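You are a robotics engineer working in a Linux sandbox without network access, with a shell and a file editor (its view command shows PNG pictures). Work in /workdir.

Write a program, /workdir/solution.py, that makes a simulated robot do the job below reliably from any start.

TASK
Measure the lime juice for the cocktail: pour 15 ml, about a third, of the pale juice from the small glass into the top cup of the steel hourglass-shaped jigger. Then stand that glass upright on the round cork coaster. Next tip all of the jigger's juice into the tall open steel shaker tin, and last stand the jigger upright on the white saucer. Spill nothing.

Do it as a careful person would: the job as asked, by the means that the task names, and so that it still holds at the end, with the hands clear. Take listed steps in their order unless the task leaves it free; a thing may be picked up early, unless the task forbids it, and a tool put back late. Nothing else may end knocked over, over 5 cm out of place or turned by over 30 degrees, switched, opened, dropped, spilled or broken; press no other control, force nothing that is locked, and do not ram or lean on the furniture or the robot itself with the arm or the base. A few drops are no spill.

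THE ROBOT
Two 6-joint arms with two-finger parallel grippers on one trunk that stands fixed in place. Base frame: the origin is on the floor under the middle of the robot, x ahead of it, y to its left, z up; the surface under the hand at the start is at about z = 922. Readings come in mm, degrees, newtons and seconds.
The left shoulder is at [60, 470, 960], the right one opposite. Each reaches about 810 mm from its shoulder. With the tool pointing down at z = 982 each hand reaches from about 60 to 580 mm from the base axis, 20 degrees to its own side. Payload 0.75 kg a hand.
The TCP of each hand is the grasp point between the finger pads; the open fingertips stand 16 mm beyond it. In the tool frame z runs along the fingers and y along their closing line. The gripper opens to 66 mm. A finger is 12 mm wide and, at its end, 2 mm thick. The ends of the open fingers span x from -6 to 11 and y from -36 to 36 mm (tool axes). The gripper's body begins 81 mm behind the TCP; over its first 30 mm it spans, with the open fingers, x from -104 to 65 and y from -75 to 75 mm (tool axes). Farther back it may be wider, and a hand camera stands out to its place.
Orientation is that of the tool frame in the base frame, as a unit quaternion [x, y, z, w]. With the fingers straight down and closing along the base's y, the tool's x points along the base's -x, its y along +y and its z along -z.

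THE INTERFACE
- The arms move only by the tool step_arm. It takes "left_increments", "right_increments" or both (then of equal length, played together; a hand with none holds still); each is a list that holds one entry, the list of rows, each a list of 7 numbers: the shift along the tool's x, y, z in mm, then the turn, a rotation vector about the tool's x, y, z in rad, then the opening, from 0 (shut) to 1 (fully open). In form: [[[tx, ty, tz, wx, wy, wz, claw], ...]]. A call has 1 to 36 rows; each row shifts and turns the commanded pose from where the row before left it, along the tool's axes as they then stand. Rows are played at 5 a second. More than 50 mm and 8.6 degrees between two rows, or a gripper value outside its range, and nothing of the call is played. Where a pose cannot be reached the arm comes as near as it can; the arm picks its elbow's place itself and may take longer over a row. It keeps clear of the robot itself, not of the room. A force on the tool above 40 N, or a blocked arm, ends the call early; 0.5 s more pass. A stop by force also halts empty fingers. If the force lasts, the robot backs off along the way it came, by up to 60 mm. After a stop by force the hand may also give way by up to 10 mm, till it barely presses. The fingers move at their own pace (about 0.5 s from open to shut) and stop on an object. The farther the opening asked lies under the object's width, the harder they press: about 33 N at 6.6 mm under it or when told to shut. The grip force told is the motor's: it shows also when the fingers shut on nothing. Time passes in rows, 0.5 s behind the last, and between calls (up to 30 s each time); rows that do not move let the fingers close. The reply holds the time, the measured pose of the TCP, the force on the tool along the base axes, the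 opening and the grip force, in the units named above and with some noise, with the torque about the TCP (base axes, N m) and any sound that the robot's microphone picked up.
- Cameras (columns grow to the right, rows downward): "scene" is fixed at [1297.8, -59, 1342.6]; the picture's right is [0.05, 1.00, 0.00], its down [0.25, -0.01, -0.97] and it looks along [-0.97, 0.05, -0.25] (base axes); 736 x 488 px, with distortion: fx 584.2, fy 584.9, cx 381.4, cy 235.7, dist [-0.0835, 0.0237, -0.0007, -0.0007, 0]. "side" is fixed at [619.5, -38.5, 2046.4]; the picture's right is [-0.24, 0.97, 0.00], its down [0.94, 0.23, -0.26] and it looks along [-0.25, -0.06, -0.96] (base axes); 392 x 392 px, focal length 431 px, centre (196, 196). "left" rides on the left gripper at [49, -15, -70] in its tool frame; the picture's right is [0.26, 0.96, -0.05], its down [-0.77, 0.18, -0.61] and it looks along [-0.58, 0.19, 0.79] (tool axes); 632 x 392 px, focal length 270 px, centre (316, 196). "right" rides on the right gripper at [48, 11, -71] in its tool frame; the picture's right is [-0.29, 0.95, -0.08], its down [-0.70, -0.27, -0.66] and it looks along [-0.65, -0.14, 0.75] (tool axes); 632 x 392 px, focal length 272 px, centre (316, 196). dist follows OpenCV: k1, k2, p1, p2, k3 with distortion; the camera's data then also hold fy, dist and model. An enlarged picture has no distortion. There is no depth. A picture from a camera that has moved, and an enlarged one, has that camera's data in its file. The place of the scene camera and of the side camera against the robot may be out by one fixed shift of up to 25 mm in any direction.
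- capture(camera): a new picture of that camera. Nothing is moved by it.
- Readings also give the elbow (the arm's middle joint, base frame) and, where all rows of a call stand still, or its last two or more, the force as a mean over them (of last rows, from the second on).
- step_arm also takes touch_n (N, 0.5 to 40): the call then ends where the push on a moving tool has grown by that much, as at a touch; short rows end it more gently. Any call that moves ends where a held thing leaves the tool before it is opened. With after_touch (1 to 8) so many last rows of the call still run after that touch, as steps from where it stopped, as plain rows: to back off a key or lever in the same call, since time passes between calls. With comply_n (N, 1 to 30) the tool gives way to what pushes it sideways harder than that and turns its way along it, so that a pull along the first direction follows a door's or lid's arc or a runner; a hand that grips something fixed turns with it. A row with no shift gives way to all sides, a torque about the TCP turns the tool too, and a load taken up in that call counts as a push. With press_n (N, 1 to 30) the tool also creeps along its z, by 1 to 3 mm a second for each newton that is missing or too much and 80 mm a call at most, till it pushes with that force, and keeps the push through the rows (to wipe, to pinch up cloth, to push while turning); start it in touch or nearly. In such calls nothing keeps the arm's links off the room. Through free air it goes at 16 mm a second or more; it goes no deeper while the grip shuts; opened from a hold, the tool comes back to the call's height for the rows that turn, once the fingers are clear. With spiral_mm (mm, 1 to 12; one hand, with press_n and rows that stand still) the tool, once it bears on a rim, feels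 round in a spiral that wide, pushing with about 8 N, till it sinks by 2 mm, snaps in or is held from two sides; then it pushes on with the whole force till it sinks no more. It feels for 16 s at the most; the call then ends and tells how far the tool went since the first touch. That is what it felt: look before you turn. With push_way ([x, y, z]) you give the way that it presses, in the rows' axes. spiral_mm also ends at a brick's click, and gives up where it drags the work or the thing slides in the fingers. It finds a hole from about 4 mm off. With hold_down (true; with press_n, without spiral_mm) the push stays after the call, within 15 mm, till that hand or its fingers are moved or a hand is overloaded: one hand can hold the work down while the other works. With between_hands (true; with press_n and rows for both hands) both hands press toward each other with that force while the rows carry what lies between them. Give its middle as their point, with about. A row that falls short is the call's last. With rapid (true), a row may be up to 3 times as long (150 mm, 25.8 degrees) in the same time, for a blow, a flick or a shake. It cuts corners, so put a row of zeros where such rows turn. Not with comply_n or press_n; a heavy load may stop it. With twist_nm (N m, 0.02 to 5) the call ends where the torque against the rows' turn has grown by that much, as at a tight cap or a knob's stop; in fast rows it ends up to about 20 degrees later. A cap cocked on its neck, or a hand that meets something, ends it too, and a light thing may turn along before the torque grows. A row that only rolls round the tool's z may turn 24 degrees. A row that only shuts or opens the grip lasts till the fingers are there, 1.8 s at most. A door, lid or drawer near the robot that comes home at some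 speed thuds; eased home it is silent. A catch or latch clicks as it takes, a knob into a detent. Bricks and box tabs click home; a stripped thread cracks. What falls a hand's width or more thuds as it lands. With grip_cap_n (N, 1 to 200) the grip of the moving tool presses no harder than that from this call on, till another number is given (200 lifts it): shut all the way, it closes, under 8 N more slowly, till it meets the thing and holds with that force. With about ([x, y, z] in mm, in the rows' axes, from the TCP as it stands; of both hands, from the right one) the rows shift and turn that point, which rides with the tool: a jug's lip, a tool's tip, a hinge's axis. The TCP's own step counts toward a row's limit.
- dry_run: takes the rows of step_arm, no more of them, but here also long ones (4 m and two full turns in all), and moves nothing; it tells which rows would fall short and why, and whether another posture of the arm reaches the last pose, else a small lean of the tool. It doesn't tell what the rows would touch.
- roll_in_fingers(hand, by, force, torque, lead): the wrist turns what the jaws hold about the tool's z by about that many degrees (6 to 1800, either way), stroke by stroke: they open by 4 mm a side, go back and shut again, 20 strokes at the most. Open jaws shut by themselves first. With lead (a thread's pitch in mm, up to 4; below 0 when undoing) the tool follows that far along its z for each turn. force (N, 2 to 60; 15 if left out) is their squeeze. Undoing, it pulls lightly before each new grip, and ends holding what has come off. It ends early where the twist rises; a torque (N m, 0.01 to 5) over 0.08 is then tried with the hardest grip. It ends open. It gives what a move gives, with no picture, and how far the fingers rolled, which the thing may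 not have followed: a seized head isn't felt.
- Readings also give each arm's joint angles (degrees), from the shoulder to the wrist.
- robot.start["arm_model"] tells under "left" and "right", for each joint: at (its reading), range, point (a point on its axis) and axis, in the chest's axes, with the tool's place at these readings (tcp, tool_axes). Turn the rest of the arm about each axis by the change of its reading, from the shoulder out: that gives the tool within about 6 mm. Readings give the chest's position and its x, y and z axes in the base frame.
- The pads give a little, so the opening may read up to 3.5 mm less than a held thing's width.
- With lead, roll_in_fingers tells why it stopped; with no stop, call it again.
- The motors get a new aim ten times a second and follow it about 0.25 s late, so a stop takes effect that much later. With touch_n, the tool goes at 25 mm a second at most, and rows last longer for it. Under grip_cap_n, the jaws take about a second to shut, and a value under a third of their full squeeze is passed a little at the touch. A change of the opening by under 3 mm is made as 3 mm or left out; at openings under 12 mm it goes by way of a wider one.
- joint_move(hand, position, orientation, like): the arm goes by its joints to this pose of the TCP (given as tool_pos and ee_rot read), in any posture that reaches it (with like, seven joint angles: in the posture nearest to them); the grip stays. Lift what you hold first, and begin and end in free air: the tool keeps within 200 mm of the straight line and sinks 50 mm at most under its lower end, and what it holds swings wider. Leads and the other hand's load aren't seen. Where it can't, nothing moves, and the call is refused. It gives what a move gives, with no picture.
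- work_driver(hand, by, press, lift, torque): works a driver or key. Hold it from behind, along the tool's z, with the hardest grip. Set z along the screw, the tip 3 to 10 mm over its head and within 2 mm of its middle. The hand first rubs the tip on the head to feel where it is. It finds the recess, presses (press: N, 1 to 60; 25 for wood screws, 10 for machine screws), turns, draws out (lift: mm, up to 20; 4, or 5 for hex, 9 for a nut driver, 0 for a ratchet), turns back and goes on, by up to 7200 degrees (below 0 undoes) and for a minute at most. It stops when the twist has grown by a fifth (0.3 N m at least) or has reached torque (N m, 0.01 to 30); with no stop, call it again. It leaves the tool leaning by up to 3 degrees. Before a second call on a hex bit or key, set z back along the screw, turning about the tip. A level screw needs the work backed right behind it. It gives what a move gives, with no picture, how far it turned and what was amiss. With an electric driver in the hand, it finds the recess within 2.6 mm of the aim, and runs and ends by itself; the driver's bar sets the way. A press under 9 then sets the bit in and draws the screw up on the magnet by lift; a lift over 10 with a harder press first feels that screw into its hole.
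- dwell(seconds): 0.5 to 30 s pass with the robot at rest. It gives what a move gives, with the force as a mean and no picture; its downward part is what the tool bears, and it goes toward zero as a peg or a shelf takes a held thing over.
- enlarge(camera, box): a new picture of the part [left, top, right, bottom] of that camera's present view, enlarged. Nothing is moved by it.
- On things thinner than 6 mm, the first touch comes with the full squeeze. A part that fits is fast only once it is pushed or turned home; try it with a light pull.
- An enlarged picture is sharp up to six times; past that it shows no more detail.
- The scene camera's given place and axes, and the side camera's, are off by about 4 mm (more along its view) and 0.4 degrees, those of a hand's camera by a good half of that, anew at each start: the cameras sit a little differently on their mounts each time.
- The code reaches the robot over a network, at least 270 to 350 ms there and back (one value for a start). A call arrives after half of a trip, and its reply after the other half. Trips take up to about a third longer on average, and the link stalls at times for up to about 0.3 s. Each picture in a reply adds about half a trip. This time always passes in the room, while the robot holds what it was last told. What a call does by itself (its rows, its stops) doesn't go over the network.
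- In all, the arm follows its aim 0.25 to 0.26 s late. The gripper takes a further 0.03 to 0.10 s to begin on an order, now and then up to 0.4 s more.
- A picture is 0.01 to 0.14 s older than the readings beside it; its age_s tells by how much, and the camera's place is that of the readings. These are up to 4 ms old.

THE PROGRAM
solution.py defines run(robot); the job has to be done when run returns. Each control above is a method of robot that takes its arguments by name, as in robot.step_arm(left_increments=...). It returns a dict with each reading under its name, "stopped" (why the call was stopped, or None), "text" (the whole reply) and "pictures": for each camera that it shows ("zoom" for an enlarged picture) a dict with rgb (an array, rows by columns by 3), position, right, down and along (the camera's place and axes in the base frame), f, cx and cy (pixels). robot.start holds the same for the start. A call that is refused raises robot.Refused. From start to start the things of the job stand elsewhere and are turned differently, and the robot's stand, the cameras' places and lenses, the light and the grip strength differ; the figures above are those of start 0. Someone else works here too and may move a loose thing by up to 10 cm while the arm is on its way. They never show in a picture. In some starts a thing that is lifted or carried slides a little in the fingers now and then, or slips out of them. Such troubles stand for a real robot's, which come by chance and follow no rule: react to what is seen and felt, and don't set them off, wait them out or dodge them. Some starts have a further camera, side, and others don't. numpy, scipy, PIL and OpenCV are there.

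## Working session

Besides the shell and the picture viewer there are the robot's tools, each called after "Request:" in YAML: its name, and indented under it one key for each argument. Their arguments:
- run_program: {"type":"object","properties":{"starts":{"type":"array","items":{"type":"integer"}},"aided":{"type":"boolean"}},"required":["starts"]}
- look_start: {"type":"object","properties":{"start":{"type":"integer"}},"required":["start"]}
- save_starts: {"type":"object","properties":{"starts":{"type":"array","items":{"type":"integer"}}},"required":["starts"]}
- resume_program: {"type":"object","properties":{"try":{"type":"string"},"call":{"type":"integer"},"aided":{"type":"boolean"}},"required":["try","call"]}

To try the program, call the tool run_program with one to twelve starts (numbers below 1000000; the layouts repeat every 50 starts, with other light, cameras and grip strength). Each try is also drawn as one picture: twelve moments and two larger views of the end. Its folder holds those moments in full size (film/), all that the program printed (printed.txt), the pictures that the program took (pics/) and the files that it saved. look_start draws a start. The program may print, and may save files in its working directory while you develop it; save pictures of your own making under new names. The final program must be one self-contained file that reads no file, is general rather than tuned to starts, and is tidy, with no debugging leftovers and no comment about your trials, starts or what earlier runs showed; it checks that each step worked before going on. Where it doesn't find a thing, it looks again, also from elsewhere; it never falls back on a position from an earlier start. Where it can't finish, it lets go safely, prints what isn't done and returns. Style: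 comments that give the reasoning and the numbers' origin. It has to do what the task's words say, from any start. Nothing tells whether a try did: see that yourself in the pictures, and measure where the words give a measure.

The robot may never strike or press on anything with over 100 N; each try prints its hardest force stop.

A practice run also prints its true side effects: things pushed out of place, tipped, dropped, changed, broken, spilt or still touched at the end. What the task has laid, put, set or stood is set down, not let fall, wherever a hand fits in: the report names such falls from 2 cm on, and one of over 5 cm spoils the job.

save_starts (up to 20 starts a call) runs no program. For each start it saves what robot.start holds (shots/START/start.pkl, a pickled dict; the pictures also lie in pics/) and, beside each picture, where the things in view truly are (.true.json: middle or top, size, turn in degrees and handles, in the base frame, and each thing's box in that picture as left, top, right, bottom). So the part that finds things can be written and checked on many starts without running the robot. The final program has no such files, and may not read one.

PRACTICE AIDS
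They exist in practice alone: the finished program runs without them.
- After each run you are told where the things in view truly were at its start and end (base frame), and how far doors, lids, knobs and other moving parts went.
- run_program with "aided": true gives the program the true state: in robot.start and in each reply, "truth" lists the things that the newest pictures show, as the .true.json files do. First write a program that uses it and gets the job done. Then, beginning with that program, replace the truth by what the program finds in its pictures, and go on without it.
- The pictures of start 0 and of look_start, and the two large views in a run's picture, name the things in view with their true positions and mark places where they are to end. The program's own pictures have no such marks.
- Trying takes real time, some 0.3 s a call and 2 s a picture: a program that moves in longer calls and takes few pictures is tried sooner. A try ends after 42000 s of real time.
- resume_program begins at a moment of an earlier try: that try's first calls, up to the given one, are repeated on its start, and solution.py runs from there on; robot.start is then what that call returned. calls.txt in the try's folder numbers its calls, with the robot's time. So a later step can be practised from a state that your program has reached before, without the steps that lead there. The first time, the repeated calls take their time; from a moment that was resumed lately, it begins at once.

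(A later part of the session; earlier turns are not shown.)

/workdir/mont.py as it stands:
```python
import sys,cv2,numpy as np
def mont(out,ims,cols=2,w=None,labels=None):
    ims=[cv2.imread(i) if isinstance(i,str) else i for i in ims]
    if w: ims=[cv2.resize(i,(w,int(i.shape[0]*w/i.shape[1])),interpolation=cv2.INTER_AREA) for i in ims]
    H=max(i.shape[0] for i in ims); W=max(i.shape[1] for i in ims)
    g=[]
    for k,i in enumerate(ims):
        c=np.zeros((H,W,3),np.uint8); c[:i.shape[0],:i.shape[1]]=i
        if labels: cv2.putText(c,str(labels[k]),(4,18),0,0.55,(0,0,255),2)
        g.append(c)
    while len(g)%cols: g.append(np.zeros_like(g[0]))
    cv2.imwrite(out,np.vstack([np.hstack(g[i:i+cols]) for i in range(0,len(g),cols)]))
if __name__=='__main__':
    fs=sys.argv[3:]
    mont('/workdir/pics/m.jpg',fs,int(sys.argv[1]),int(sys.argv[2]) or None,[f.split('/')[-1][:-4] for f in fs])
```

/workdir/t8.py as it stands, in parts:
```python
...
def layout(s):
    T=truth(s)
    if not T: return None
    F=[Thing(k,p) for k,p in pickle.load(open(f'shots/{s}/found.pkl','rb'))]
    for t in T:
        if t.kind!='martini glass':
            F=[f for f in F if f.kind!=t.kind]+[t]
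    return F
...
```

```bash
cd /workdir && cat parts/40_plan.py; cat t8.py dev.py build.py blob.py mkexp.py
```

```text
# ---------------------------------------------------------------------------------------------
# Planning
# ---------------------------------------------------------------------------------------------

# How a vessel may be held: the fingers' pitch below level, the height, and its width there. The
# glass is taken just over its belly, the jigger at its waist or, to reach past things, by its cup.
Hold = namedtuple("Hold", "pitch height width")
HOLDS = {"glass": [Hold(pitch, 45, 57) for pitch in (22, 26, 30, 35, 42, 50, 60, 70, 80, 90, 105)],
         "jigger": [Hold(pitch, 74, 17) for pitch in (10, 16, 22, 28, 34, 40)]
         + [Hold(pitch, 104, 35) for pitch in (10, 20, 28, 35, 42, 50)]}
# A vessel waits poised at a tilt that spills nothing, and is tipped as far as its last tilt by a
# roll of the wrist alone. At the aim tilt it runs hardest; its lip is then inset from the near rim
# of what it fills and at a height over it. The stream lands some 20 mm ahead of the lip.
Pour = namedtuple("Pour", "poised aim last insets heights")
POURS = {"glass": Pour(44, 72, 78, (14,), (12, 16, 20)),
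         "jigger": Pour(18, 65, 104, (38, 30), (40, 50, 60, 72))}
STAND_OFF = 85  # the open hand looks at a vessel from this far back before it closes in
LIFT = 32  # clears the saucer's rim and the bottle cap
SEAT = 6  # the coaster's top and the saucer's well lie this high
REST = np.array([0.0, -30, 80, 0, 110, 0])  # drawn up, behind the counter's edge
IMPOSSIBLE = 1e4  # a strain above this is beyond some limit
RELAY = 5  # the strain that is worth setting a vessel down and taking it anew
Leg = namedtuple("Leg", "arm hold pours foot")


def strain(value, limit, easy):
    """0 where the value is easy, rising without bound toward its limit."""
    return 1 / np.clip((value - limit) / (easy - limit), 1e-9, 1) - 1


def upright(places):
    """Frames from rows of x, y, z and heading."""
    return Frame(places[..., :3], about(Z, places[..., 3]))


def grip_of(hold):
    """The vessel's frame in tool axes."""
    return Frame(hold.height * Z, about(Y, 90 + hold.pitch)).inverse()


def roll_for(tool, grip, tilt):
    """How far the tool must roll for the held vessel to have that tilt, to the same side."""
    axis, up = grip.R[:, 2], tool.R[..., 2, :]
    now = wrapped(bearing(axis) - bearing(up))
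    cosine = ((np.cos(np.radians(tilt)) - axis[2] * up[..., 2])
              / np.maximum(length(axis[:2]) * length(up[..., :2]), 1e-9))
    return np.sign(now) * np.degrees(np.arccos(np.clip(cosine, -1, 1))) - now


class Planner:
    """Rates and chooses the moves of one arm: as it is, or as if it had a vessel in some hold."""

    def __init__(self, counter, arm, vessel=None, hold=None):
        self.arm, self.z, self.vessel = arm, counter.z, vessel or arm.load
        self.grip, self.width = (grip_of(hold), hold.width) if hold else (arm.grip, arm.width)
        self.things = [thing for thing in counter.things if thing is not self.vessel]
        self.known = np.array([thing.p[:2] for thing in counter.things if thing.kind in OF_THE_JOB])
        other = counter.other(arm)
        self.other = list(zip(*other.balls(other.joints, other.width)))[1::2]

    def strain(self, q, loaded, target=None):
        """How hard each posture is. The hand and its load may come close to the target."""
        total = (strain(abs(q[..., 0]), 130, 110) + strain(q[..., 1], 68, 60)
                 + strain(q[..., 1], -80, -60) + strain(q[..., 2], 165, 150)
                 + strain(q[..., 2], 24, 50)  # a stretched arm sags and can't correct
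                 + strain(q[..., 4], 10, 24) + strain(q[..., 4], 122, 112)  # nor a straight wrist
                 + strain(abs(q[..., 3]), 170, 150) + strain(abs(q[..., 5]), 171, 160))
        possible = total < IMPOSSIBLE
        total[possible] += self.closeness(q[possible], loaded, target)
        return total

    def closeness(self, q, loaded, target):
        centres, radii = self.arm.balls(q, self.width if loaded else FULL_OPENING)
        # The target is looked at from close by, so it needs less room than the usual 40 mm.
        room = np.where(np.arange(len(radii)) < FINGER_BALLS, 12, 25)
        if loaded:
            shape = self.vessel.shape
            z = np.linspace(18, shape.height - 18, 5)
            held = links(self.arm.shoulder, q[:, None])[2] @ self.grip
            centres = np.concatenate([centres, held(z[:, None] * Z)], 1)
            radii, room = np.r_[radii, np.interp(z, shape.z, shape.r) + 2], np.r_[room, [6] * 5]
        heights = centres[..., 2] - radii - self.z
        # Away from the job's things the counter holds others, up to 170 mm tall, that aren't sought.
        hand = centres[:, :HAND_BALLS]
        away = length(hand[:, ::3, None, :2] - self.known).min(2).repeat(3, 1)
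        heights[:, :HAND_BALLS] -= np.clip(np.minimum(away - 170, hand[..., 0] - 200), 0, 175)
        gaps = np.ones(len(q))
        for thing in self.things:
            distances = (thing.distance(centres) - radii) / (room if thing is target else 40)
            gaps = np.minimum(gaps, distances.min(1))
        for centre, radius in self.other:
            distances = length(centres[:, ::2] - centre) - radii[::2] - radius
            gaps = np.minimum(gaps, distances.min(1) / 40 - 1)
        return strain(heights.min(1), 6, 28) + 1.5 * strain(gaps, 0.12, 1)

    def rate(self, paths, loaded, target=None):
        """The strain of each joint path: its worst, and no joint may jump."""
        jumps = abs(np.diff(paths, axis=-2)).max((-1, -2))
        return self.strain(paths, loaded, target).max(-1) + strain(jumps, 60, 35)

    def holding(self, frames):
        """The joint angles that put the vessel at these frames."""
        return self.arm.solve(frames @ self.grip.inverse())

    def best_stand(self, foot, base=None):
        """The least strain of taking or leaving the vessel there, and the heading that gives it."""
        headings = np.arange(-180, 180, 5.0)
        tools = Frame(foot, about(Z, headings[:, None])) @ self.grip.inverse()
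        back = np.linspace(STAND_OFF, 0, 4)[:, None] * tools.R[..., 2]
        places = np.concatenate([tools.p - back, tools.p + LIFT * Z], 1)
        paths = self.arm.solve(Frame(places, tools.R))
        strains = self.rate(paths, False, base) + abs(paths[:, -1, 3:]).sum(1) / 1000
        return strains.min(), headings[strains.argmin()]

    def pour_paths(self, target, ways):
        """Joint paths from upright beside the target to poised (the 5th point) and on to the end.

        A way is the heading of the stream, the vessel's spin about its axis, inset and height.
        """
        vessel, pour = self.vessel, POURS[self.vessel.kind]
        heading, spin, inset, height = ways.T[..., None]
        ahead = about(Z, heading)[..., 0]
        lip = Frame(target.axis_point(1) + height[..., None] * Z
                    + (inset[..., None] - target.size * target.shape.r[-1]) * ahead,
                    about(Z, heading) @ about(Y, pour.aim))
        to_foot = -vessel.size * np.array([vessel.shape.r[-1], 0, vessel.shape.height])
        aimed = lip @ Frame(to_foot, about(Z, spin)) @ self.grip.inverse()
        tilts = np.r_[[pour.poised] * 4, np.linspace(pour.poised, pour.last, 6)]
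        axes = aimed.R @ about(Z, roll_for(aimed, self.grip, tilts))
        axis = axes @ self.grip.R[:, 2]
        righting = unit(np.cross(axis, Z)) * np.arccos(np.clip(axis[..., 2:], -1, 1))
        shares = np.r_[np.linspace(1, 0, 5), [0] * 5][:, None]
        paths = self.arm.solve(Frame(aimed.p + shares * (10 * Z - 35 * ahead),
                                     turned(shares * righting) @ axes))
        return paths, abs(np.degrees(length(righting)) - tilts).max(1) < 1

    def best_pour(self, target):
        """The least strain of tipping the vessel into the target, and the way to do it."""
        pour = POURS[self.vessel.kind]
        spins = np.outer((1, -1), (50, 60, 70, 80, 90, 100)).ravel()
        ways = grid(np.arange(-180, 180, 10), spins, pour.insets, pour.heights)
        paths, reached = self.pour_paths(target, ways)
        strains = np.full(len(ways), np.inf)
        strains[reached] = self.rate(paths[reached], True, target)
        # A long fall may miss a narrow mouth, and the lip swerves unless the spin is near 90.
        strains += (ways[:, 3] - pour.heights[0] + pour.insets[0] - ways[:, 2]) * 2 / target.shape.radius
        strains += ((abs(ways[:, 1]) - 90) / 40) ** 2
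        return strains.min(), ways[strains.argmin()]

    def route(self, start, goal, posture, low, high):
        """An easy joint path between two points of any space that posture turns into joints.

        It leads through points that are scattered from low to high around the straight way.
        """
        random, loaded = np.random.default_rng(0), self.vessel is not None
        found = []
        for count in (80, 300, 900):
            nodes = start + random.random((count, 1)) * (goal - start)
            nodes += random.uniform(low, high, nodes.shape) * random.random((count, 1)) ** 0.5
            nodes = np.vstack([start, goal, nodes[self.strain(posture(nodes), loaded) < 6]])
            spans = length((nodes[:, None] - nodes) / np.subtract(high, low))
            linked = spans <= np.sort(spans)[:, :12].max(1)
            linked[:2] = True
            a, b = np.nonzero(np.triu(linked | linked.T, 1))
            paths = posture(np.linspace(nodes[a], nodes[b], 18, axis=1))
            strains = (self.strain(paths[:, 1:], loaded).mean(1)
                       + strain(abs(np.diff(paths, axis=1)).max((1, 2)), 50, 25))
            costs = np.zeros_like(spans)
            costs[a, b] = np.where(strains < IMPOSSIBLE, 0.1 + spans[a, b] * (1 + 3 * strains), 0)
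            total, towards = dijkstra(costs, False, 1, True)
            if np.isfinite(total[0]):
                stops = [0]
                while stops[-1] != 1:
                    stops.append(towards[stops[-1]])
                path = posture(np.vstack([np.linspace(nodes[i], nodes[j], 50)
                                          for i, j in zip(stops, stops[1:])]))
                strains = self.strain(path[2:], loaded)
                found.append((strains.max(), path))
                if strains.max() < 1 + strains[[0, -1]].max():
                    break
        worst, path = min(found, key=lambda pair: pair[0], default=(np.inf, None))
        LOG("route", self.arm.side, count, worst)  #D
        if worst > IMPOSSIBLE:
            raise Trouble(f"the {self.arm.side} arm has no free way")
        return path

    def viewpoints(self, point, distances, elevations, blockers=()):
        """Postures in which the hand camera looks at the point, the easiest first.

        blockers: centres and radii of balls that it has to see past, besides the things.
        """
        distance, elevation, heading, roll = grid(distances, elevations, np.arange(-180, 180, 15),
                                                  np.arange(-180, 180, 30)).T
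        sight = about(Z, heading) @ about(Y, 90 + elevation) @ about(Z, roll)
        # The fingers fill the picture's lower part, so it looks 12 degrees over its own axis.
        cameras = Frame(point - distance[:, None] * sight[..., 2], sight @ about(X, -12))
        q = self.arm.solve(cameras @ self.arm.mount.inverse())
        strains = self.strain(q, False) + distance / 150 + abs(elevation - elevations[0]) / 30
        strains += abs(q - self.arm.joints).sum(1) / 1000
        q, strains, eyes = (v[strains < IMPOSSIBLE] for v in (q, strains, cameras.p))
        if not len(q):
            raise Trouble(f"the {self.arm.side} hand finds no place to look from")
        line = np.linspace(point, eyes, 16, axis=1)[:, 2:]
        gaps = [thing.distance(line) for thing in self.things if thing.distance(point) > 40]
        gaps += [length(line - centre) - radius for centre, radius in zip(*blockers)]
        return q[np.argsort(strains + np.minimum(strain(np.min(gaps, (0, 2)), 0, 25), 10))]


def free_spots(counter, vessel):
    """Free places for the vessel. They lie between things, so there is counter under them."""
    feet = np.array([(*thing.p[:2], counter.z) for thing in counter.standing
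                     if thing.kind in OF_THE_JOB + ("shaker lid", "liqueur bottle")])
    spots = []
    for spot in np.linspace(feet[:, None], feet, 7).reshape(-1, 3):
        if (all(length(spot - thing.p) > thing.shape.radius + vessel.shape.radius + 15
                for thing in counter.standing if thing is not vessel)
                and all(length(spot - other) > 35 for other in spots)):
            spots.append(spot)
    return spots


def next_leg(counter, vessel, target, base):
    """The first leg of the easiest way to pour into the target, if any, and end on the base.

    Where no one hold serves for all of it, the vessel is set down on the counter in between.
    """
    holders = [(arm, hold) for arm in counter.arms.values() for hold in HOLDS[vessel.kind]]
    planners = [Planner(counter, arm, vessel, hold) for arm, hold in holders]
    firm = np.array([hold.height == holders[0][1].height for _, hold in holders])
    pours = np.array([planner.best_pour(target)[0] if target and is_firm else np.inf
                      for planner, is_firm in zip(planners, firm)])
    ends = [vessel.p, base.p + SEAT * Z]
    for feet in (ends, ends + free_spots(counter, vessel)):
        stands = np.array([[planner.best_stand(foot, base)[0] for foot in feet]
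                           for planner in planners]) + ~firm[:, None]
        plain = stands[:, :, None] + stands[:, None]  # by holder, from foot and to foot
        main = plain + pours[:, None, None] if target else plain
        extra = (plain.min(0) + RELAY) * (1 - np.eye(len(feet)))
        totals = extra[0, :, None] + main.min(0) + extra[:, 1]
        if totals.min() < RELAY:
            break
    if totals.min() > IMPOSSIBLE:
        raise Trouble(f"no arm has room to handle the {vessel.kind}")
    i, j = np.unravel_index(totals.argmin(), totals.shape)
    k, foot = (plain[:, 0, i].argmin(), feet[i]) if i else (main[:, 0, j].argmin(), feet[j])
    LOG("leg", vessel.kind, totals.min(), (int(i), int(j)), holders[k][0].side, holders[k][1], "take", stands[k, 0], "pour", pours[k], "put", stands[k, i or j], foot)  #D
    return Leg(*holders[k], pours=bool(target) and not i, foot=None if foot is ends[1] else foot)
from dev import *
import dev
def LOG(*a): print('   ',*[f"{x:.1f}" if isinstance(x, (float, np.floating)) else tuple(x) if isinstance(x,tuple) else x for x in a[1:]],end='')
dev.LOG=LOG
class Fake:
    def __init__(s,k): s.start=pickle.load(open(f'shots/{k}/start.pkl','rb'))
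def layout(s):
    T=truth(s)
    if not T: return None
    F=[Thing(k,p) for k,p in pickle.load(open(f'shots/{s}/found.pkl','rb'))]
    for t in T:
        if t.kind!='martini glass':
            F=[f for f in F if f.kind!=t.kind]+[t]
    return F
def put(arm,q):
    t=arm.stated_tool(q); arm.reply=dict(arm.reply,**{arm.side+'_tool_pos':t.p,arm.side+'_ee_rot':Rotation.from_matrix(t.R).as_quat()})
if __name__=='__main__':
  for s in eval(sys.argv[1]):
    F=layout(s)
    if not F: continue
    c=Counter(Fake(s)); c.things=F; c.z=c['glass'].p[2]
    for a in c.arms.values(): put(a,REST)
    for v,t,b in (('glass','jigger','coaster'),('jigger','tin','saucer')):
        t0=time.time(); target=c[t]; print(s,end='')
        try:
            for _ in range(4):
                leg=next_leg(c,c[v],target,c[b])
                if leg.pours: print('',Planner(c,leg.arm,c[v],leg.hold).best_pour(target)[1],end=''); target=None
                c[v].p=c[b].p+6*Z if leg.foot is None else leg.foot
                if leg.foot is None and target is None: break
        except Trouble as e: print(' TROUBLE',e,end=''); c[v].p=c[b].p+6*Z
        print(f' {time.time()-t0:.0f}s',flush=True)
"development helpers"
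import glob,pickle,json,os,sys,time
os.environ.setdefault('OMP_NUM_THREADS','1')
for _f in sorted(glob.glob('/workdir/parts/*.py')): exec(compile(open(_f).read(),_f,'exec'))
from mont import mont
cv2.setNumThreads(1)
np.set_printoptions(linewidth=220,suppress=True,precision=1)
NAMES={'glass':'lime juice glass','jigger':'jigger','tin':'shaker tin','saucer':'salt saucer','coaster':'coaster','liqueur bottle':'orange liqueur bottle','mezcal bottle':'mezcal bottle','martini glass':'martini glass','bottle cap':'bottle cap'}
def truth(s):
    f=f'/workdir/shots/{s%50}/pics/000_scene.true.json'
    if not os.path.exists(f): return []
    tr=json.load(open(f))['things']; z0=tr[0]['foot_top_z'][0]; out=[]
    for k,n in NAMES.items():
        for t in [t for t in tr if t['name']==n][:1+(k=='martini glass')]: out.append(Thing(k,[*t.get('centre',t.get('top'))[:2],z0]))
    return out
def undist(p):
    if 'dist' not in p: return p
    K=np.array([[p['f'],0,p['cx']],[0,p['fy'],p['cy']],[0,0,1]]); N=K.copy(); N[1,1]=p['f']
    return dict(p,rgb=cv2.undistort(p['rgb'],K,np.array(p['dist'],float),None,N))
def draw(v,things,s=1):
    im=cv2.resize((v.rgb[...,::-1]*(.5+.5*v.edges[0][...,2:])+[60,0,0]*(1-v.edges[0][...,2:])).astype(np.uint8),None,fx=s,fy=s,interpolation=cv2.INTER_CUBIC)
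    for th in things:
        for u in v.project(v.trace(th,things)[0]):
            if abs(u).max()<5000: cv2.circle(im,tuple((((u+.5)*s-.5)*16).round().astype(int)),12,(0,0,255),-1,cv2.LINE_AA,4)
    return im

def load(f):
    d=pickle.load(open(f,'rb')); d['rgb']=cv2.imdecode(d['png'],1)
    v=View(d,Frame(d['p'],d['R'])); v.edges={0:v.edges[0]*cv2.imdecode(d['shown'],0)[...,None]}
    T=[]
    for k,p,R,s in d['things']:
        t=Thing(k,p,R); t.size=s; T.append(t)
    v.things=T; v.d=d; v.D={t.kind:t for t in T}
    return v
"build.py [final] [extra files]: join the parts into solution.py"
import glob,sys,re
final='final' in sys.argv
fs=[f for f in sorted(glob.glob('/workdir/parts/*.py')) if not(final and 'debug' in f)]+[a for a in sys.argv[1:] if a.endswith('.py')]
t='\n\n\n'.join(open(f).read().strip('\n') for f in fs)+'\n'
if final: t=''.join(l for l in t.splitlines(True) if not l.rstrip().endswith('#D'))
compile(t,'solution.py','exec')
open('/workdir/solution.py','w').write(t); print(len(t.splitlines()),'lines')
"blob.py RUN TAG: write src/blob.py and tell the call to resume from"
import sys,pickle,base64,re
run,tag=sys.argv[1:]; d=f'/workdir/runs/{run}'
st=pickle.load(open(f'{d}/ck_{tag}.pkl','rb')); s=int(run.split('start')[1])
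pics=st.get('pics') or {k:dict(p,rgb=p['rgb'].shape) for k,p in pickle.load(open(f'/workdir/shots/{s}/start.pkl','rb'))['pictures'].items()}
open('/workdir/src/blob.py','w').write('BLOB='+repr(base64.b64encode(pickle.dumps((st,pics)))))
t=float([l for l in open(d+'/log.txt') if 'CHECKPOINT '+tag in l][-1].split()[-1])
print([l for l in open(d+'/calls.txt') if abs(float(l.split()[1])-t)<.6 and 'dwell' in l])
import sys,subprocess
body=sys.stdin.read()
open('/workdir/src/expr.py','w').write("def run(robot):\n    c=RESTORE(robot,BLOB); L,R=c.arms['left'],c.arms['right']\n"+open('/workdir/src/helpers.txt').read()+''.join('    '+l for l in body.splitlines(True)))
subprocess.run(['python3','build.py','src/blob.py','src/expr.py'])
```

```bash
cd /workdir && cat src/helpers.txt; echo ------; cat src/exp4.py; echo -----; cat src/pourexp.txt; echo -----; cat t9.py; ls runs/010_start23 | head -100
```

```text
    def planner(arm,v=None,g=None):
        o=c.other(arm); return Planner(arm,c.things,c.z,o.balls(o.joints,o.width),v,g)
    SP=(-np.array([40,40,40,60,40,60.]),np.array([40,10,30,60,40,60.]))
    def travel(arm,q): arm.follow(planner(arm).route(arm.joints,q,lambda q:q,SP),TRAVELLING)
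    def look(arm,tag):
        v=c.view(arm.side); d=c.doubt(arm)
        if arm.sightings: fit([v],c.standing,d.freedoms(v.camera),c.things,(14,10,7))
        d.align(v,c.standing); c.calibrate(arm,arm.readings,v); SHOW(tag,v,c.things)
    def tru(tag,kind):
        r=robot.capture(camera='scene'); n={'glass':'lime juice glass','jigger':'jigger'}[kind]
        LOG(tag,'truth',[{k:v for k,v in t.items() if k not in('box','name')} for t in r['truth'] if t['name']==n],'mine',c[kind].axis_point(.5),np.degrees(np.arccos(c[kind].R[2,2])))
    def stand(arm,vessel,grip,foot,base=None):
        ghost=Thing(vessel.kind,foot); others=[t for t in c.things if t is not vessel]
        yaws=np.arange(-180,180,7.5); tool=Frame(foot,about(Z,yaws[:,None]))@grip.inverse()
        back=arm.solve(tool@Frame(-np.linspace(0,STAND_OFF,5)[:,None]*Z))
        up=arm.solve(Frame(tool.p+np.linspace(0,LIFT,3)[:,None]*Z,tool.R))
        s=Planner(arm,others+[ghost],c.z).rate(back,ghost)
        s=np.maximum(s,Planner(arm,others+[ghost],c.z,None,ghost,grip).rate(up,base))+abs(back[:,0,3])/300
        return yaws[s.argmin()]
    def line(arm,goal,speed=CREEPING):
        a=arm.tool; t=np.linspace(0,1,12)[1:,None]
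        q=arm.solve(Frame(a.p+t*(goal.p-a.p),turned(t*rotation_vector(goal.R@a.R.T))@a.R)); arm.follow(q,speed); e=arm.tool.p-goal.p
        arm.settle(q[-1]); LOG('line err',e,arm.tool.p-goal.p)
    def carry(arm,place):
        p=planner(arm,arm.load,arm.grip); v=arm.load; h=np.degrees(np.arctan2(v.R[1,0],v.R[0,0])); place=np.array(place,float); place[3]=h+(place[3]-h+180)%360-180
        arm.follow(p.route(np.r_[v.p,h],place,lambda n:p.holding(upright(n)),(np.array([-150,-150,-20,-50]),np.array([150,150,250,50]))),CARRYING)
------
def run(robot):
    c=Counter(robot); c.survey()
    LOG([(t['name'],t.get('centre',t.get('top'))) for t in robot.start['truth'][:5]])
    def planner(arm,v=None,g=None):
        o=c.other(arm); return Planner(arm,c.things,c.z,o.balls(o.joints,o.width),v,g)
    SP=(-np.array([40,40,40,60,40,60.]),np.array([40,10,30,60,40,60.]))
    def travel(arm,q): arm.follow(planner(arm).route(arm.joints,q,lambda q:q,SP),TRAVELLING)
    def look(arm,tag):
        v=c.view(arm.side); d=c.doubt(arm)
        if arm.sightings: fit([v],c.standing,d.freedoms(v.camera),c.things,(14,10,7))
        d.align(v,c.standing); c.calibrate(arm,arm.readings,v); SHOW(tag,v,c.things)
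    def tru(tag,kind):
        r=robot.capture(camera='scene'); n={'glass':'lime juice glass','jigger':'jigger'}[kind]
        LOG(tag,'truth',[{k:v for k,v in t.items() if k not in('box','name')} for t in r['truth'] if t['name']==n],'mine',c[kind].axis_point(.5),np.degrees(np.arccos(c[kind].R[2,2])))
    def stand(arm,vessel,grip,foot,base=None):
        ghost=Thing(vessel.kind,foot); others=[t for t in c.things if t is not vessel]
        yaws=np.arange(-180,180,7.5); tool=Frame(foot,about(Z,yaws[:,None]))@grip.inverse()
        back=arm.solve(tool@Frame(-np.linspace(0,STAND_OFF,5)[:,None]*Z))
        up=arm.solve(Frame(tool.p+np.linspace(0,LIFT,3)[:,None]*Z,tool.R))
        s=Planner(arm,others+[ghost],c.z).rate(back,ghost)
        s=np.maximum(s,Planner(arm,others+[ghost],c.z,None,ghost,grip).rate(up,base))+abs(back[:,0,3])/300
        return yaws[s.argmin()]
    def line(arm,goal,speed=CREEPING):
        a=arm.tool; t=np.linspace(0,1,12)[1:,None]
        q=arm.solve(Frame(a.p+t*(goal.p-a.p),turned(t*rotation_vector(goal.R@a.R.T))@a.R)); arm.follow(q,speed); e=arm.tool.p-goal.p
        arm.settle(q[-1]); LOG('line err',e,arm.tool.p-goal.p)
    def carry(arm,place):
        p=planner(arm,arm.load,arm.grip); v=arm.load; h=np.degrees(np.arctan2(v.R[1,0],v.R[0,0])); place=np.array(place,float); place[3]=h+(place[3]-h+180)%360-180
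        arm.follow(p.route(np.r_[v.p,h],place,lambda n:p.holding(upright(n)),(np.array([-150,-150,-20,-50]),np.array([150,150,250,50]))),CARRYING)
    L,R=c.arms['left'],c.arms['right']
    travel(L,REST)
    q,s=planner(R).viewpoints(c['glass'].axis_point(.5),(330,400),(55,45,65)); travel(R,q[s.argmin()]); look(R,'over')
    for kind,target,base,pitch in (('glass','jigger','coaster',35),('jigger','tin','saucer',25)):
        v=c[kind]; g=grip_at(v,pitch); arm=R
        yaw=stand(arm,v,g,v.p); tool=Frame(v.p,about(Z,yaw))@g.inverse(); pre=tool@Frame(-STAND_OFF*Z)
        travel(arm,arm.solve(pre)); look(arm,'pre'); line(arm,pre); look(arm,'pre2'); line(arm,tool); look(arm,'at')
        arm.set_opening(0,6); LOG('width',arm.width); tru('shut',kind); SHOW('shut',c.view(arm.side),c.things)
        arm.load,arm.grip=v,g
        line(arm,Frame(tool.p+LIFT*Z,tool.R)); tru('lift',kind); SHOW('lift',c.view(arm.side),c.things)
        p=planner(arm,v,g); st,way=p.best_pour(c[target]); LOG('pour',st,way)
        f=tipped(v,c[target],way,0); carry(arm,[*f.p,way[0]+way[1]]); tru('carried',kind)
        def tilt(a,b,speed):
            q=p.holding(tipped(v,c[target],way,np.linspace(a,b,12)[1:])); arm.follow(q,speed); return q[-1]
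        a=45 if kind=='glass' else 25
        arm.settle(tilt(0,a,CARRYING)); tru('tilted',kind)
        if kind=='glass':
            qq=p.holding(tipped(v,c[target],way,65.)); ce,ra=arm.balls(qq,58); f=tipped(v,c[target],way,65.)
            q,s=planner(L).viewpoints(c[target].axis_point(.9),(170,220,280,350),(50,40,60,70),(np.vstack([ce,f(Z*20),f(Z*50)]),np.r_[ra,30,30])); LOG('observer',s.min()); travel(L,q[s.argmin()]); look(L,'obs')
        CHECKPOINT(c,'pour'); return
        for b in ([50,53,55,56,57,58,59,60,61,62,63,64,65,45] if kind=='glass' else [35,45,55,65,75,90,105]):
            tilt(a,b,(30,6)); a=b; robot.dwell(seconds=1); tru(f'tilt{b}',kind)
            if kind=='glass': SHOW(f'L{b}',c.view('left',[(c[target].axis_point(1),45)]),c.things)
            SHOW(f'side{b}',c.view('side',[(c[target].axis_point(1),70)]),c.things)
            SHOW(f'scene{b}',c.view('scene',[(c[target].axis_point(1),70)]),c.things)
            SHOW(f'R{b}',c.view('right'),c.things)
        tilt(a,0,CARRYING); travel(L,REST); SHOW('after',c.view(arm.side),c.things)
        foot=c[base].p+6*Z; yaw=stand(arm,v,g,foot,c[base]); carry(arm,[*(foot+LIFT*Z),yaw]); tool=Frame(foot,about(Z,yaw))@g.inverse()
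        SHOW('above',c.view(arm.side),c.things)
        line(arm,Frame(tool.p+10*Z,tool.R)); tru('10 above',kind)
        c0=arm.command-arm.joints
        for dz in (7,4,1,-2,-5,-8,-11):
            q=arm.solve(Frame(tool.p+dz*Z,tool.R)); arm.play(np.array([q+c0]*3)); LOG(dz,arm.tool.p-tool.p,arm.reply[arm.side+'_contact_force']); tru('down',kind)
        arm.play(np.array([arm.readings-arm.lags.mean(0)]*3)); LOG('relax',arm.tool.p-tool.p,arm.reply[arm.side+'_contact_force'])
        arm.load=None; v.p=foot; v.R=AXES.copy(); arm.set_opening(66,5); LOG('open',arm.tool.p-tool.p); tru('open',kind)
        line(arm,arm.tool@Frame(-STAND_OFF*Z)); tru('clear',kind); look(arm,'left')
    travel(R,REST)
-----
arm=R; v=c['glass']; J=c['jigger']; p=planner(arm,v,arm.grip); way=np.array([-45,15,0.])
def tilt(a,b,speed):
    q=p.holding(tipped(v,J,way,np.linspace(a,b,12)[1:])); arm.follow(q,speed); return q[-1]
def pics(b):
    SHOW(f'L{b}',c.view('left',[(J.axis_point(1),45)]),c.things); SHOW(f'scene{b}',c.view('scene',[(J.axis_point(1),50)]),c.things)
def lipped(t,inset,gap):
    t=np.array(t,float); r=np.radians(t); h=gap/np.sin(r)+inset/np.tan(r)+way[2]
    rim=Frame(J.axis_point(1),about(Z,way[0]))
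    return p.holding(rim@Frame(X*(inset-22+0*h)[...,None]+h[...,None]*Z,about(Y,t))@Frame(-v.size*np.array([28.4,0,72]),about(Z,way[1])))
-----
from dev import *
ims=[]
for f in ['runs/014_start23/v001_L49.pkl','runs/014_start23/v005_L48.pkl','runs/015_start23/v003_L48.pkl','runs/016_start23/v003_L48.pkl','runs/014_start23/v002_scene49.pkl','runs/016_start23/v004_scene48.pkl']:
    v=load(f); J=v.D['jigger']; J.size=1.005
    fit([v],[J],shifts_of([J],4),reaches=(8,6,4,2,1,.7,.5))
    e=J.local(v.camera.p); a0=np.arctan2(-e[1],-e[0])
    zs=np.arange(123,85,-.125); an=a0+np.radians(np.arange(-90,90,.75))
    r=np.interp(zs,*HOLLOWS['jigger'])
    P=np.stack([r[:,None]*np.cos(an),r[:,None]*np.sin(an),zs[:,None]+0*an],-1)
    im=v.read(v.rgb,v.project(J(P*J.size))); ims.append(im[...,::-1].copy())
    g=np.log(im.mean(2)+5); d=np.median((g[6:]+g[:-6])[:,80:160]/2-g[3:-3,80:160],1)
    print(f[5:],length(e),np.degrees(np.arctan2(e[2]-121,length(e[:2]))).round(),[(float(zs[i+3]),round(float(d[i]),2)) for i in range(1,len(d)-1) if d[i]>.12 and d[i]>=d[i-1] and d[i]>d[i+1]])
mont('pics/m.jpg',ims,6)
calls.txt
film
film.png
log.txt
moves.txt
pics
printed.txt
solution.py
v001_raw.jpg
v001_raw.pkl
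v002_raw.jpg
v002_raw.pkl
v003_raw.jpg
v003_raw.pkl
v004_raw.jpg
v004_raw.pkl
v005_raw.jpg
v005_raw.pkl
v006_survey.jpg
v006_survey.pkl
v007_survey.jpg
v007_survey.pkl
v008_survey.jpg
v008_survey.pkl
v009_survey.jpg
v009_survey.pkl
v010_survey.jpg
v010_survey.pkl
v011_over.jpg
v011_over.pkl
v012_pre.jpg
v012_pre.pkl
v013_pre2.jpg
v013_pre2.pkl
v014_at.jpg
v014_at.pkl
v015_shut.jpg
v015_shut.pkl
v016_lift.jpg
v016_lift.pkl
v017_obs.jpg
v017_obs.pkl
v018_L50.jpg
v018_L50.pkl
v019_side50.jpg
v019_side50.pkl
v020_scene50.jpg
v020_scene50.pkl
v021_R50.jpg
v021_R50.pkl
v022_L53.jpg
v022_L53.pkl
v023_side53.jpg
v023_side53.pkl
v024_scene53.jpg
v024_scene53.pkl
v025_R53.jpg
v025_R53.pkl
v026_L55.jpg
v026_L55.pkl
v027_side55.jpg
v027_side55.pkl
v028_scene55.jpg
v028_scene55.pkl
v029_R55.jpg
v029_R55.pkl
v030_L56.jpg
v030_L56.pkl
v031_side56.jpg
v031_side56.pkl
v032_scene56.jpg
v032_scene56.pkl
v033_R56.jpg
v033_R56.pkl
v034_L57.jpg
v034_L57.pkl
v035_side57.jpg
v035_side57.pkl
v036_scene57.jpg
v036_scene57.pkl
v037_R57.jpg
v037_R57.pkl
v038_L58.jpg
v038_L58.pkl
v039_side58.jpg
v039_side58.pkl
v040_scene58.jpg
v040_scene58.pkl
v041_R58.jpg
v041_R58.pkl
v042_L59.jpg
v042_L59.pkl
v043_side59.jpg
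v043_side59.pkl
v044_scene59.jpg
v044_scene59.pkl
v045_R59.jpg
v045_R59.pkl
v046_L60.jpg
v046_L60.pkl
```

View /workdir/start0/pics/000_scene.png

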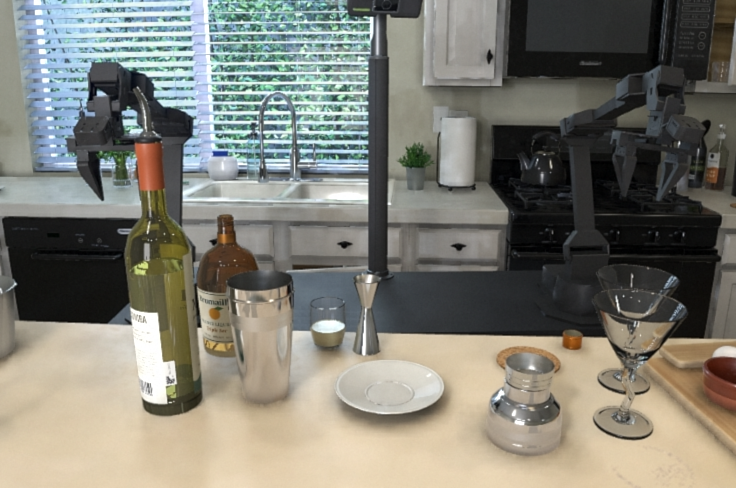

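View /workdir/start0/pics/000_side.png

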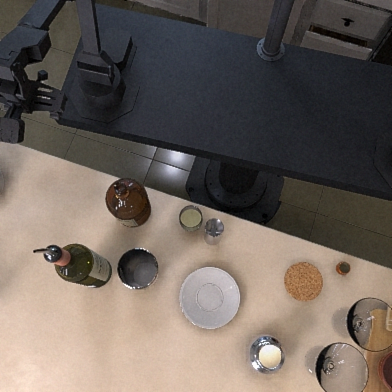

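```bash
cd /workdir && (python3 t8.py 'range(0,20)' > o1 2>&1 & python3 t8.py 'range(20,40)' > o2 2>&1; wait); cat o1 o2 | cut -c1-330
```

```text
1    glass 4.1 (0, 1) right (50, 45, 57) take 0.1 pour 3.8 put 0.1 [337. 118. 930.] [-180.  -60.   14.   20.] 2s
1    jigger 1.8 (0, 1) right (22, 74, 17) take 0.2 pour 1.3 put 0.2 [589. -28. 930.] [ 50. -90.  38.  60.] 2s
2    glass 4.7 (0, 1) left (35, 45, 57) take 0.1 pour 4.4 put 0.2 [418. 109. 917.] [-150.   70.   14.   20.] 1s
2 TROUBLE no arm has room to handle the jigger 2s
3    glass 3.9 (0, 1) left (50, 45, 57) take 0.0 pour 3.8 put 0.0 [439. 176. 931.] [-140.   60.   14.   20.] 1s
3    jigger 7.9 (0, 1) right (10, 74, 17) take 0.6 pour 4.4 put 2.9 [654.  25. 931.] [  50. -100.   38.   72.] 2s
4    glass 4.4 (0, 1) right (50, 45, 57) take 0.1 pour 3.8 put 0.4 [424.  80. 925.] [-70.  60.  14.  20.] 2s
4    jigger 2.5 (0, 1) right (28, 74, 17) take 0.2 pour 1.8 put 0.5 [598. -76. 925.] [ 60. -90.  38.  72.] 2s
5    glass 4.0 (0, 1) right (50, 45, 57) take 0.1 pour 3.8 put 0.0 [336. -60. 923.] [-80.  60.  14.  20.] 1s
5    jigger 6.2 (0, 1) right (40, 74, 17) take 0.4 pour 1.0 put 4.8 [ 646. -230.  923.] [100. -80.  38.  50.] 3s
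7    glass 4.0 (0, 1) left (50, 45, 57) take 0.1 pour 3.8 put 0.1 [372. 133. 932.] [-150.   60.   14.   20.] 2s
7    jigger 3.7 (0, 1) right (16, 74, 17) take 0.3 pour 1.6 put 1.9 [646. -44. 932.] [ 50. -90.  38.  50.] 2s
9    glass 5.4 (0, 1) left (60, 45, 57) take 0.1 pour 4.5 put 0.8 [402. 108. 927.] [-180.   50.   14.   20.] 3s
9    jigger 1.8 (0, 1) right (28, 74, 17) take 0.2 pour 0.5 put 1.1 [533.  -4. 927.] [ 70. -80.  38.  40.] 2s
10    glass 6.5 (0, 1) left (26, 45, 57) take 2.3 pour 3.9 put 0.4 [415. 140. 932.] [-180.   70.   14.   20.] 2s
10    jigger 11.3 (0, 12) right (16, 74, 17) take 0.2 pour 5.6 put 0.2 [484.  -40.5 926. ] [-60.  60.  38.  72.]    jigger 0.2 (0, 1) left (34, 74, 17) take 0.1 pour inf put 0.1 [614.  49. 932.] 2s
11    glass 4.0 (0, 1) left (50, 45, 57) take 0.1 pour 3.8 put 0.0 [425. 138. 930.] [-150.   60.   14.   20.] 2s
11    jigger 3.2 (0, 1) right (16, 74, 17) take 0.2 pour 1.9 put 1.1 [640.   5. 930.] [-70.  70.  38.  50.] 1s
12    glass 11.0 (0, 7) right (50, 45, 57) take 0.1 pour 3.8 put 0.2 [ 398.7 -168.7  919. ] [-180.  -60.   14.   20.]    glass 2.0 (0, 1) left (26, 45, 57) take 1.6 pour inf put 0.4 [464. 110. 925.] 3s
12    jigger 3.0 (0, 1) right (28, 74, 17) take 0.2 pour 2.6 put 0.2 [571. -80. 925.] [ 60. -90.  38.  72.] 2s
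13    glass 3.9 (0, 1) left (50, 45, 57) take 0.1 pour 3.8 put 0.0 [457. 101. 925.] [-150.   60.   14.   20.] 2s
13 TROUBLE no arm has room to handle the jigger 3s
14    glass 6.8 (0, 1) right (26, 45, 57) take 0.9 pour 3.9 put 2.0 [369. 116. 918.] [-10.  70.  14.  20.] 3s
14    jigger 3.3 (0, 1) right (16, 74, 17) take 0.3 pour 2.7 put 0.3 [533. -52. 918.] [-90.  60.  38.  72.] 2s
15    glass 4.8 (0, 1) left (35, 45, 57) take 0.2 pour 4.4 put 0.2 [350. 102. 917.] [-150.   70.   14.   20.] 2s
15    jigger 4.5 (0, 1) right (10, 74, 17) take 0.6 pour 0.3 put 3.6 [620. -37. 917.] [ 50. -90.  38.  40.] 2s
16    glass 4.4 (0, 1) left (50, 45, 57) take 0.5 pour 3.8 put 0.1 [339. 145. 925.] [-180.   60.   14.   20.] 2s
16    jigger 0.8 (0, 1) right (16, 74, 17) take 0.3 pour 0.2 put 0.4 [569.  12. 925.] [ 60. -80.  38.  40.] 2s
18    glass 5.1 (0, 1) left (30, 45, 57) take 0.3 pour 4.6 put 0.2 [391. 124. 934.] [-150.   70.   14.   20.] 2s
18    jigger 5.9 (0, 1) right (10, 74, 17) take 1.8 pour 2.2 put 2.0 [588.  -2. 934.] [-70.  70.  30.  60.] 2s
19    glass 4.0 (0, 1) left (50, 45, 57) take 0.0 pour 3.8 put 0.1 [391. 282. 921.] [-160.   60.   14.   20.] 2s
19    jigger 0.5 (0, 1) left (40, 74, 17) take 0.2 pour 0.3 put 0.0 [635. 104. 921.] [ 20. -70.  38.  40.] 2s
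20    glass 12.9 (6, 1) right (60, 45, 57) take 0.1 pour 999999999.1 put 0.2 [ 488.3 -149.7  910. ]    glass 7.6 (0, 1) left (22, 45, 57) take 3.1 pour 3.6 put 1.0 [491. 157. 916.] [-170.   50.   14.   20.] 4s
20    jigger 4.0 (0, 1) right (10, 74, 17) take 0.6 pour 0.3 put 3.2 [651.  32. 916.] [ 90. -90.  38.  40.] 1s
21    glass 4.7 (0, 1) right (35, 45, 57) take 0.2 pour 4.4 put 0.1 [337. 128. 925.] [-90.  70.  14.  20.] 2s
21    jigger 6.5 (0, 1) left (10, 74, 17) take 1.1 pour 3.0 put 2.4 [614.   3. 925.] [-130.   90.   30.   40.] 3s
22    glass 5.0 (0, 1) left (30, 45, 57) take 0.4 pour 4.4 put 0.2 [405. 174. 934.] [-180.   70.   14.   20.] 2s
22    jigger 0.5 (0, 1) right (28, 74, 17) take 0.1 pour 0.3 put 0.1 [579.   7. 934.] [-90.  70.  38.  40.] 2s
23    glass 4.1 (0, 1) right (50, 45, 57) take 0.2 pour 3.8 put 0.1 [358. 109. 935.] [120. -60.  14.  20.] 2s
23    jigger 0.5 (0, 1) right (28, 74, 17) take 0.2 pour 0.1 put 0.2 [544.   4. 935.] [-40.  80.  38.  40.] 1s
24 TROUBLE no arm has room to handle the glass 2s
24    jigger 4.7 (0, 1) left (22, 74, 17) take 1.8 pour 0.1 put 2.8 [628. -29. 935.] [-140.   80.   38.   40.] 2s
25    glass 7.0 (0, 1) right (30, 45, 57) take 2.5 pour 4.4 put 0.2 [376.  90. 925.] [-80.  70.  14.  20.] 2s
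25    jigger 0.5 (0, 1) right (40, 74, 17) take 0.1 pour 0.3 put 0.1 [542. -36. 925.] [-90.  70.  38.  40.] 1s
26    glass 4.7 (0, 1) right (42, 45, 57) take 0.2 pour 4.4 put 0.0 [381. 134. 929.] [-80.  50.  14.  20.] 2s
26    jigger 5.0 (0, 1) right (16, 74, 17) take 0.3 pour 4.5 put 0.2 [577. -11. 929.] [-80.  60.  38.  72.] 2s
27    glass 4.1 (0, 1) right (50, 45, 57) take 0.1 pour 3.8 put 0.2 [420. -65. 923.] [-80.  60.  14.  20.] 1s
27    jigger 1.7 (0, 1) right (22, 74, 17) take 0.3 pour 0.1 put 1.4 [ 749. -231.  923.] [ 30. -80.  38.  40.] 2s
28    glass 4.0 (0, 1) left (50, 45, 57) take 0.1 pour 3.8 put 0.1 [379. 231. 929.] [-170.   60.   14.   20.] 2s
28    jigger 0.8 (0, 1) left (16, 74, 17) take 0.3 pour 0.1 put 0.5 [638.  89. 929.] [-120.   80.   38.   40.] 2s
29    glass 4.9 (0, 1) left (50, 45, 57) take 0.9 pour 3.8 put 0.1 [418. 218. 923.] [-160.   60.   14.   20.] 2s
29    jigger 0.6 (0, 1) left (22, 74, 17) take 0.2 pour 0.1 put 0.3 [552.  88. 923.] [-130.   80.   38.   40.] 2s
30    glass 4.1 (0, 1) right (50, 45, 57) take 0.1 pour 3.8 put 0.2 [351.  27. 932.] [-160.  -60.   14.   20.] 2s
30    jigger 2.8 (0, 1) right (10, 74, 17) take 0.6 pour 0.1 put 2.1 [ 640. -160.  932.] [ 40. -80.  38.  40.] 2s
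31    glass 4.4 (0, 1) left (50, 45, 57) take 0.5 pour 3.8 put 0.0 [474. 166. 927.] [-160.   60.   14.   20.] 2s
31    jigger 8.4 (0, 10) right (16, 74, 17) take 0.2 pour 2.3 put 0.2 [492.  -24.3 921. ] [-80.  60.  38.  72.]    jigger 0.6 (0, 1) left (22, 74, 17) take 0.2 pour inf put 0.4 [661.  41. 927.] 3s
32    glass 3.9 (0, 1) left (50, 45, 57) take 0.0 pour 3.8 put 0.0 [336. 348. 923.] [-150.   60.   14.   20.] 1s
32    jigger 0.4 (0, 1) left (28, 74, 17) take 0.2 pour 0.1 put 0.1 [627. 145. 923.] [-140.   80.   38.   40.] 2s
33    glass 4.0 (0, 1) right (50, 45, 57) take 0.1 pour 3.8 put 0.0 [368. -26. 932.] [-120.   60.   14.   20.] 1s
33    jigger 3.0 (0, 1) right (16, 74, 17) take 0.3 pour 2.3 put 0.4 [ 722. -195.  932.] [-90.  60.  38.  72.] 2s
34    glass 4.3 (0, 1) left (50, 45, 57) take 0.3 pour 3.8 put 0.1 [449. 367. 921.] [-140.   60.   14.   20.] 2s
34    jigger 7.3 (0, 1) left (16, 74, 17) take 0.3 pour 0.1 put 7.0 [718. 130. 921.] [-100.   80.   38.   40.] 3s
35    glass 4.8 (0, 1) left (50, 45, 57) take 0.9 pour 3.8 put 0.1 [465. 186. 918.] [-170.   60.   14.   20.] 2s
35    jigger 7.2 (0, 13) right (28, 74, 17) take 0.2 pour 1.6 put 0.2 [480.3  52.  912. ] [-90.  70.  38.  40.]    jigger 0.3 (0, 1) left (28, 74, 17) take 0.2 pour inf put 0.1 [641.  50. 918.] 2s
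36    glass 4.8 (0, 1) right (42, 45, 57) take 0.2 pour 4.5 put 0.1 [356.  47. 917.] [-100.   60.   14.   20.] 2s
36    jigger 7.5 (0, 1) right (10, 74, 17) take 1.3 pour 0.1 put 6.2 [ 621. -113.  917.] [ 50. -80.  38.  40.] 3s
37    glass 38.3 (0, 1) right (60, 45, 57) take 10.2 pour 4.5 put 23.5 [410.  87. 934.] [-180.  -50.   14.   20.] 2s
37    jigger 2.5 (0, 1) left (16, 74, 17) take 0.3 pour 0.2 put 2.1 [601. -52. 934.] [ 20. -80.  38.  40.] 2s
38    glass 4.0 (0, 1) right (50, 45, 57) take 0.2 pour 3.8 put 0.1 [437.  75. 931.] [-80.  60.  14.  20.] 1s
38    jigger 3.0 (0, 1) right (28, 74, 17) take 0.2 pour 1.9 put 1.0 [ 664. -116.  931.] [-90.  70.  30.  40.] 2s
```

```bash
cd /workdir && python3 mont.py 4 480 shots/2/pics/000_side.png shots/13/pics/000_side.png shots/24/pics/000_side.png shots/37/pics/000_side.png shots/2/pics/000_scene.png shots/13/pics/000_scene.png shots/24/pics/000_scene.png shots/37/pics/000_scene.png; cat > t12.py <<'E'
from t8 import *
for s in (2,13,24,37):
    print(s,[(t.kind[:6],t.p[:2].round().astype(int).tolist()) for t in layout(s)])
E
python3 t12.py
```

```text
2 [('martin', [493, 244]), ('shaker', [625, 112]), ('bottle', [380, 220]), ('martin', [665, 287]), ('glass', [412, -115]), ('jigger', [471, 1]), ('tin', [509, -136]), ('saucer', [677, -78]), ('coaste', [418, 109]), ('liqueu', [457, -251]), ('mezcal', [527, -396])]
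13 [('martin', [510, 312]), ('martin', [651, 283]), ('shaker', [619, 122]), ('glass', [348, -64]), ('jigger', [451, -27]), ('tin', [506, -135]), ('saucer', [670, -98]), ('coaste', [457, 101]), ('liqueu', [349, -280]), ('mezcal', [525, -375]), ('bottle', [405, 276])]
24 [('martin', [486, 300]), ('martin', [592, 257]), ('shaker', [589, 132]), ('glass', [476, -218]), ('jigger', [445, 42]), ('tin', [446, -92]), ('saucer', [628, -29]), ('coaste', [409, 136]), ('liqueu', [370, -283]), ('mezcal', [497, -387]), ('bottle', [378, 287])]
37 [('martin', [491, 254]), ('martin', [606, 228]), ('shaker', [622, 97]), ('bottle', [360, 190]), ('glass', [529, -273]), ('jigger', [377, -18]), ('tin', [405, -163]), ('saucer', [601, -52]), ('coaste', [410, 87]), ('liqueu', [432, -332]), ('mezcal', [578, -379])]
```

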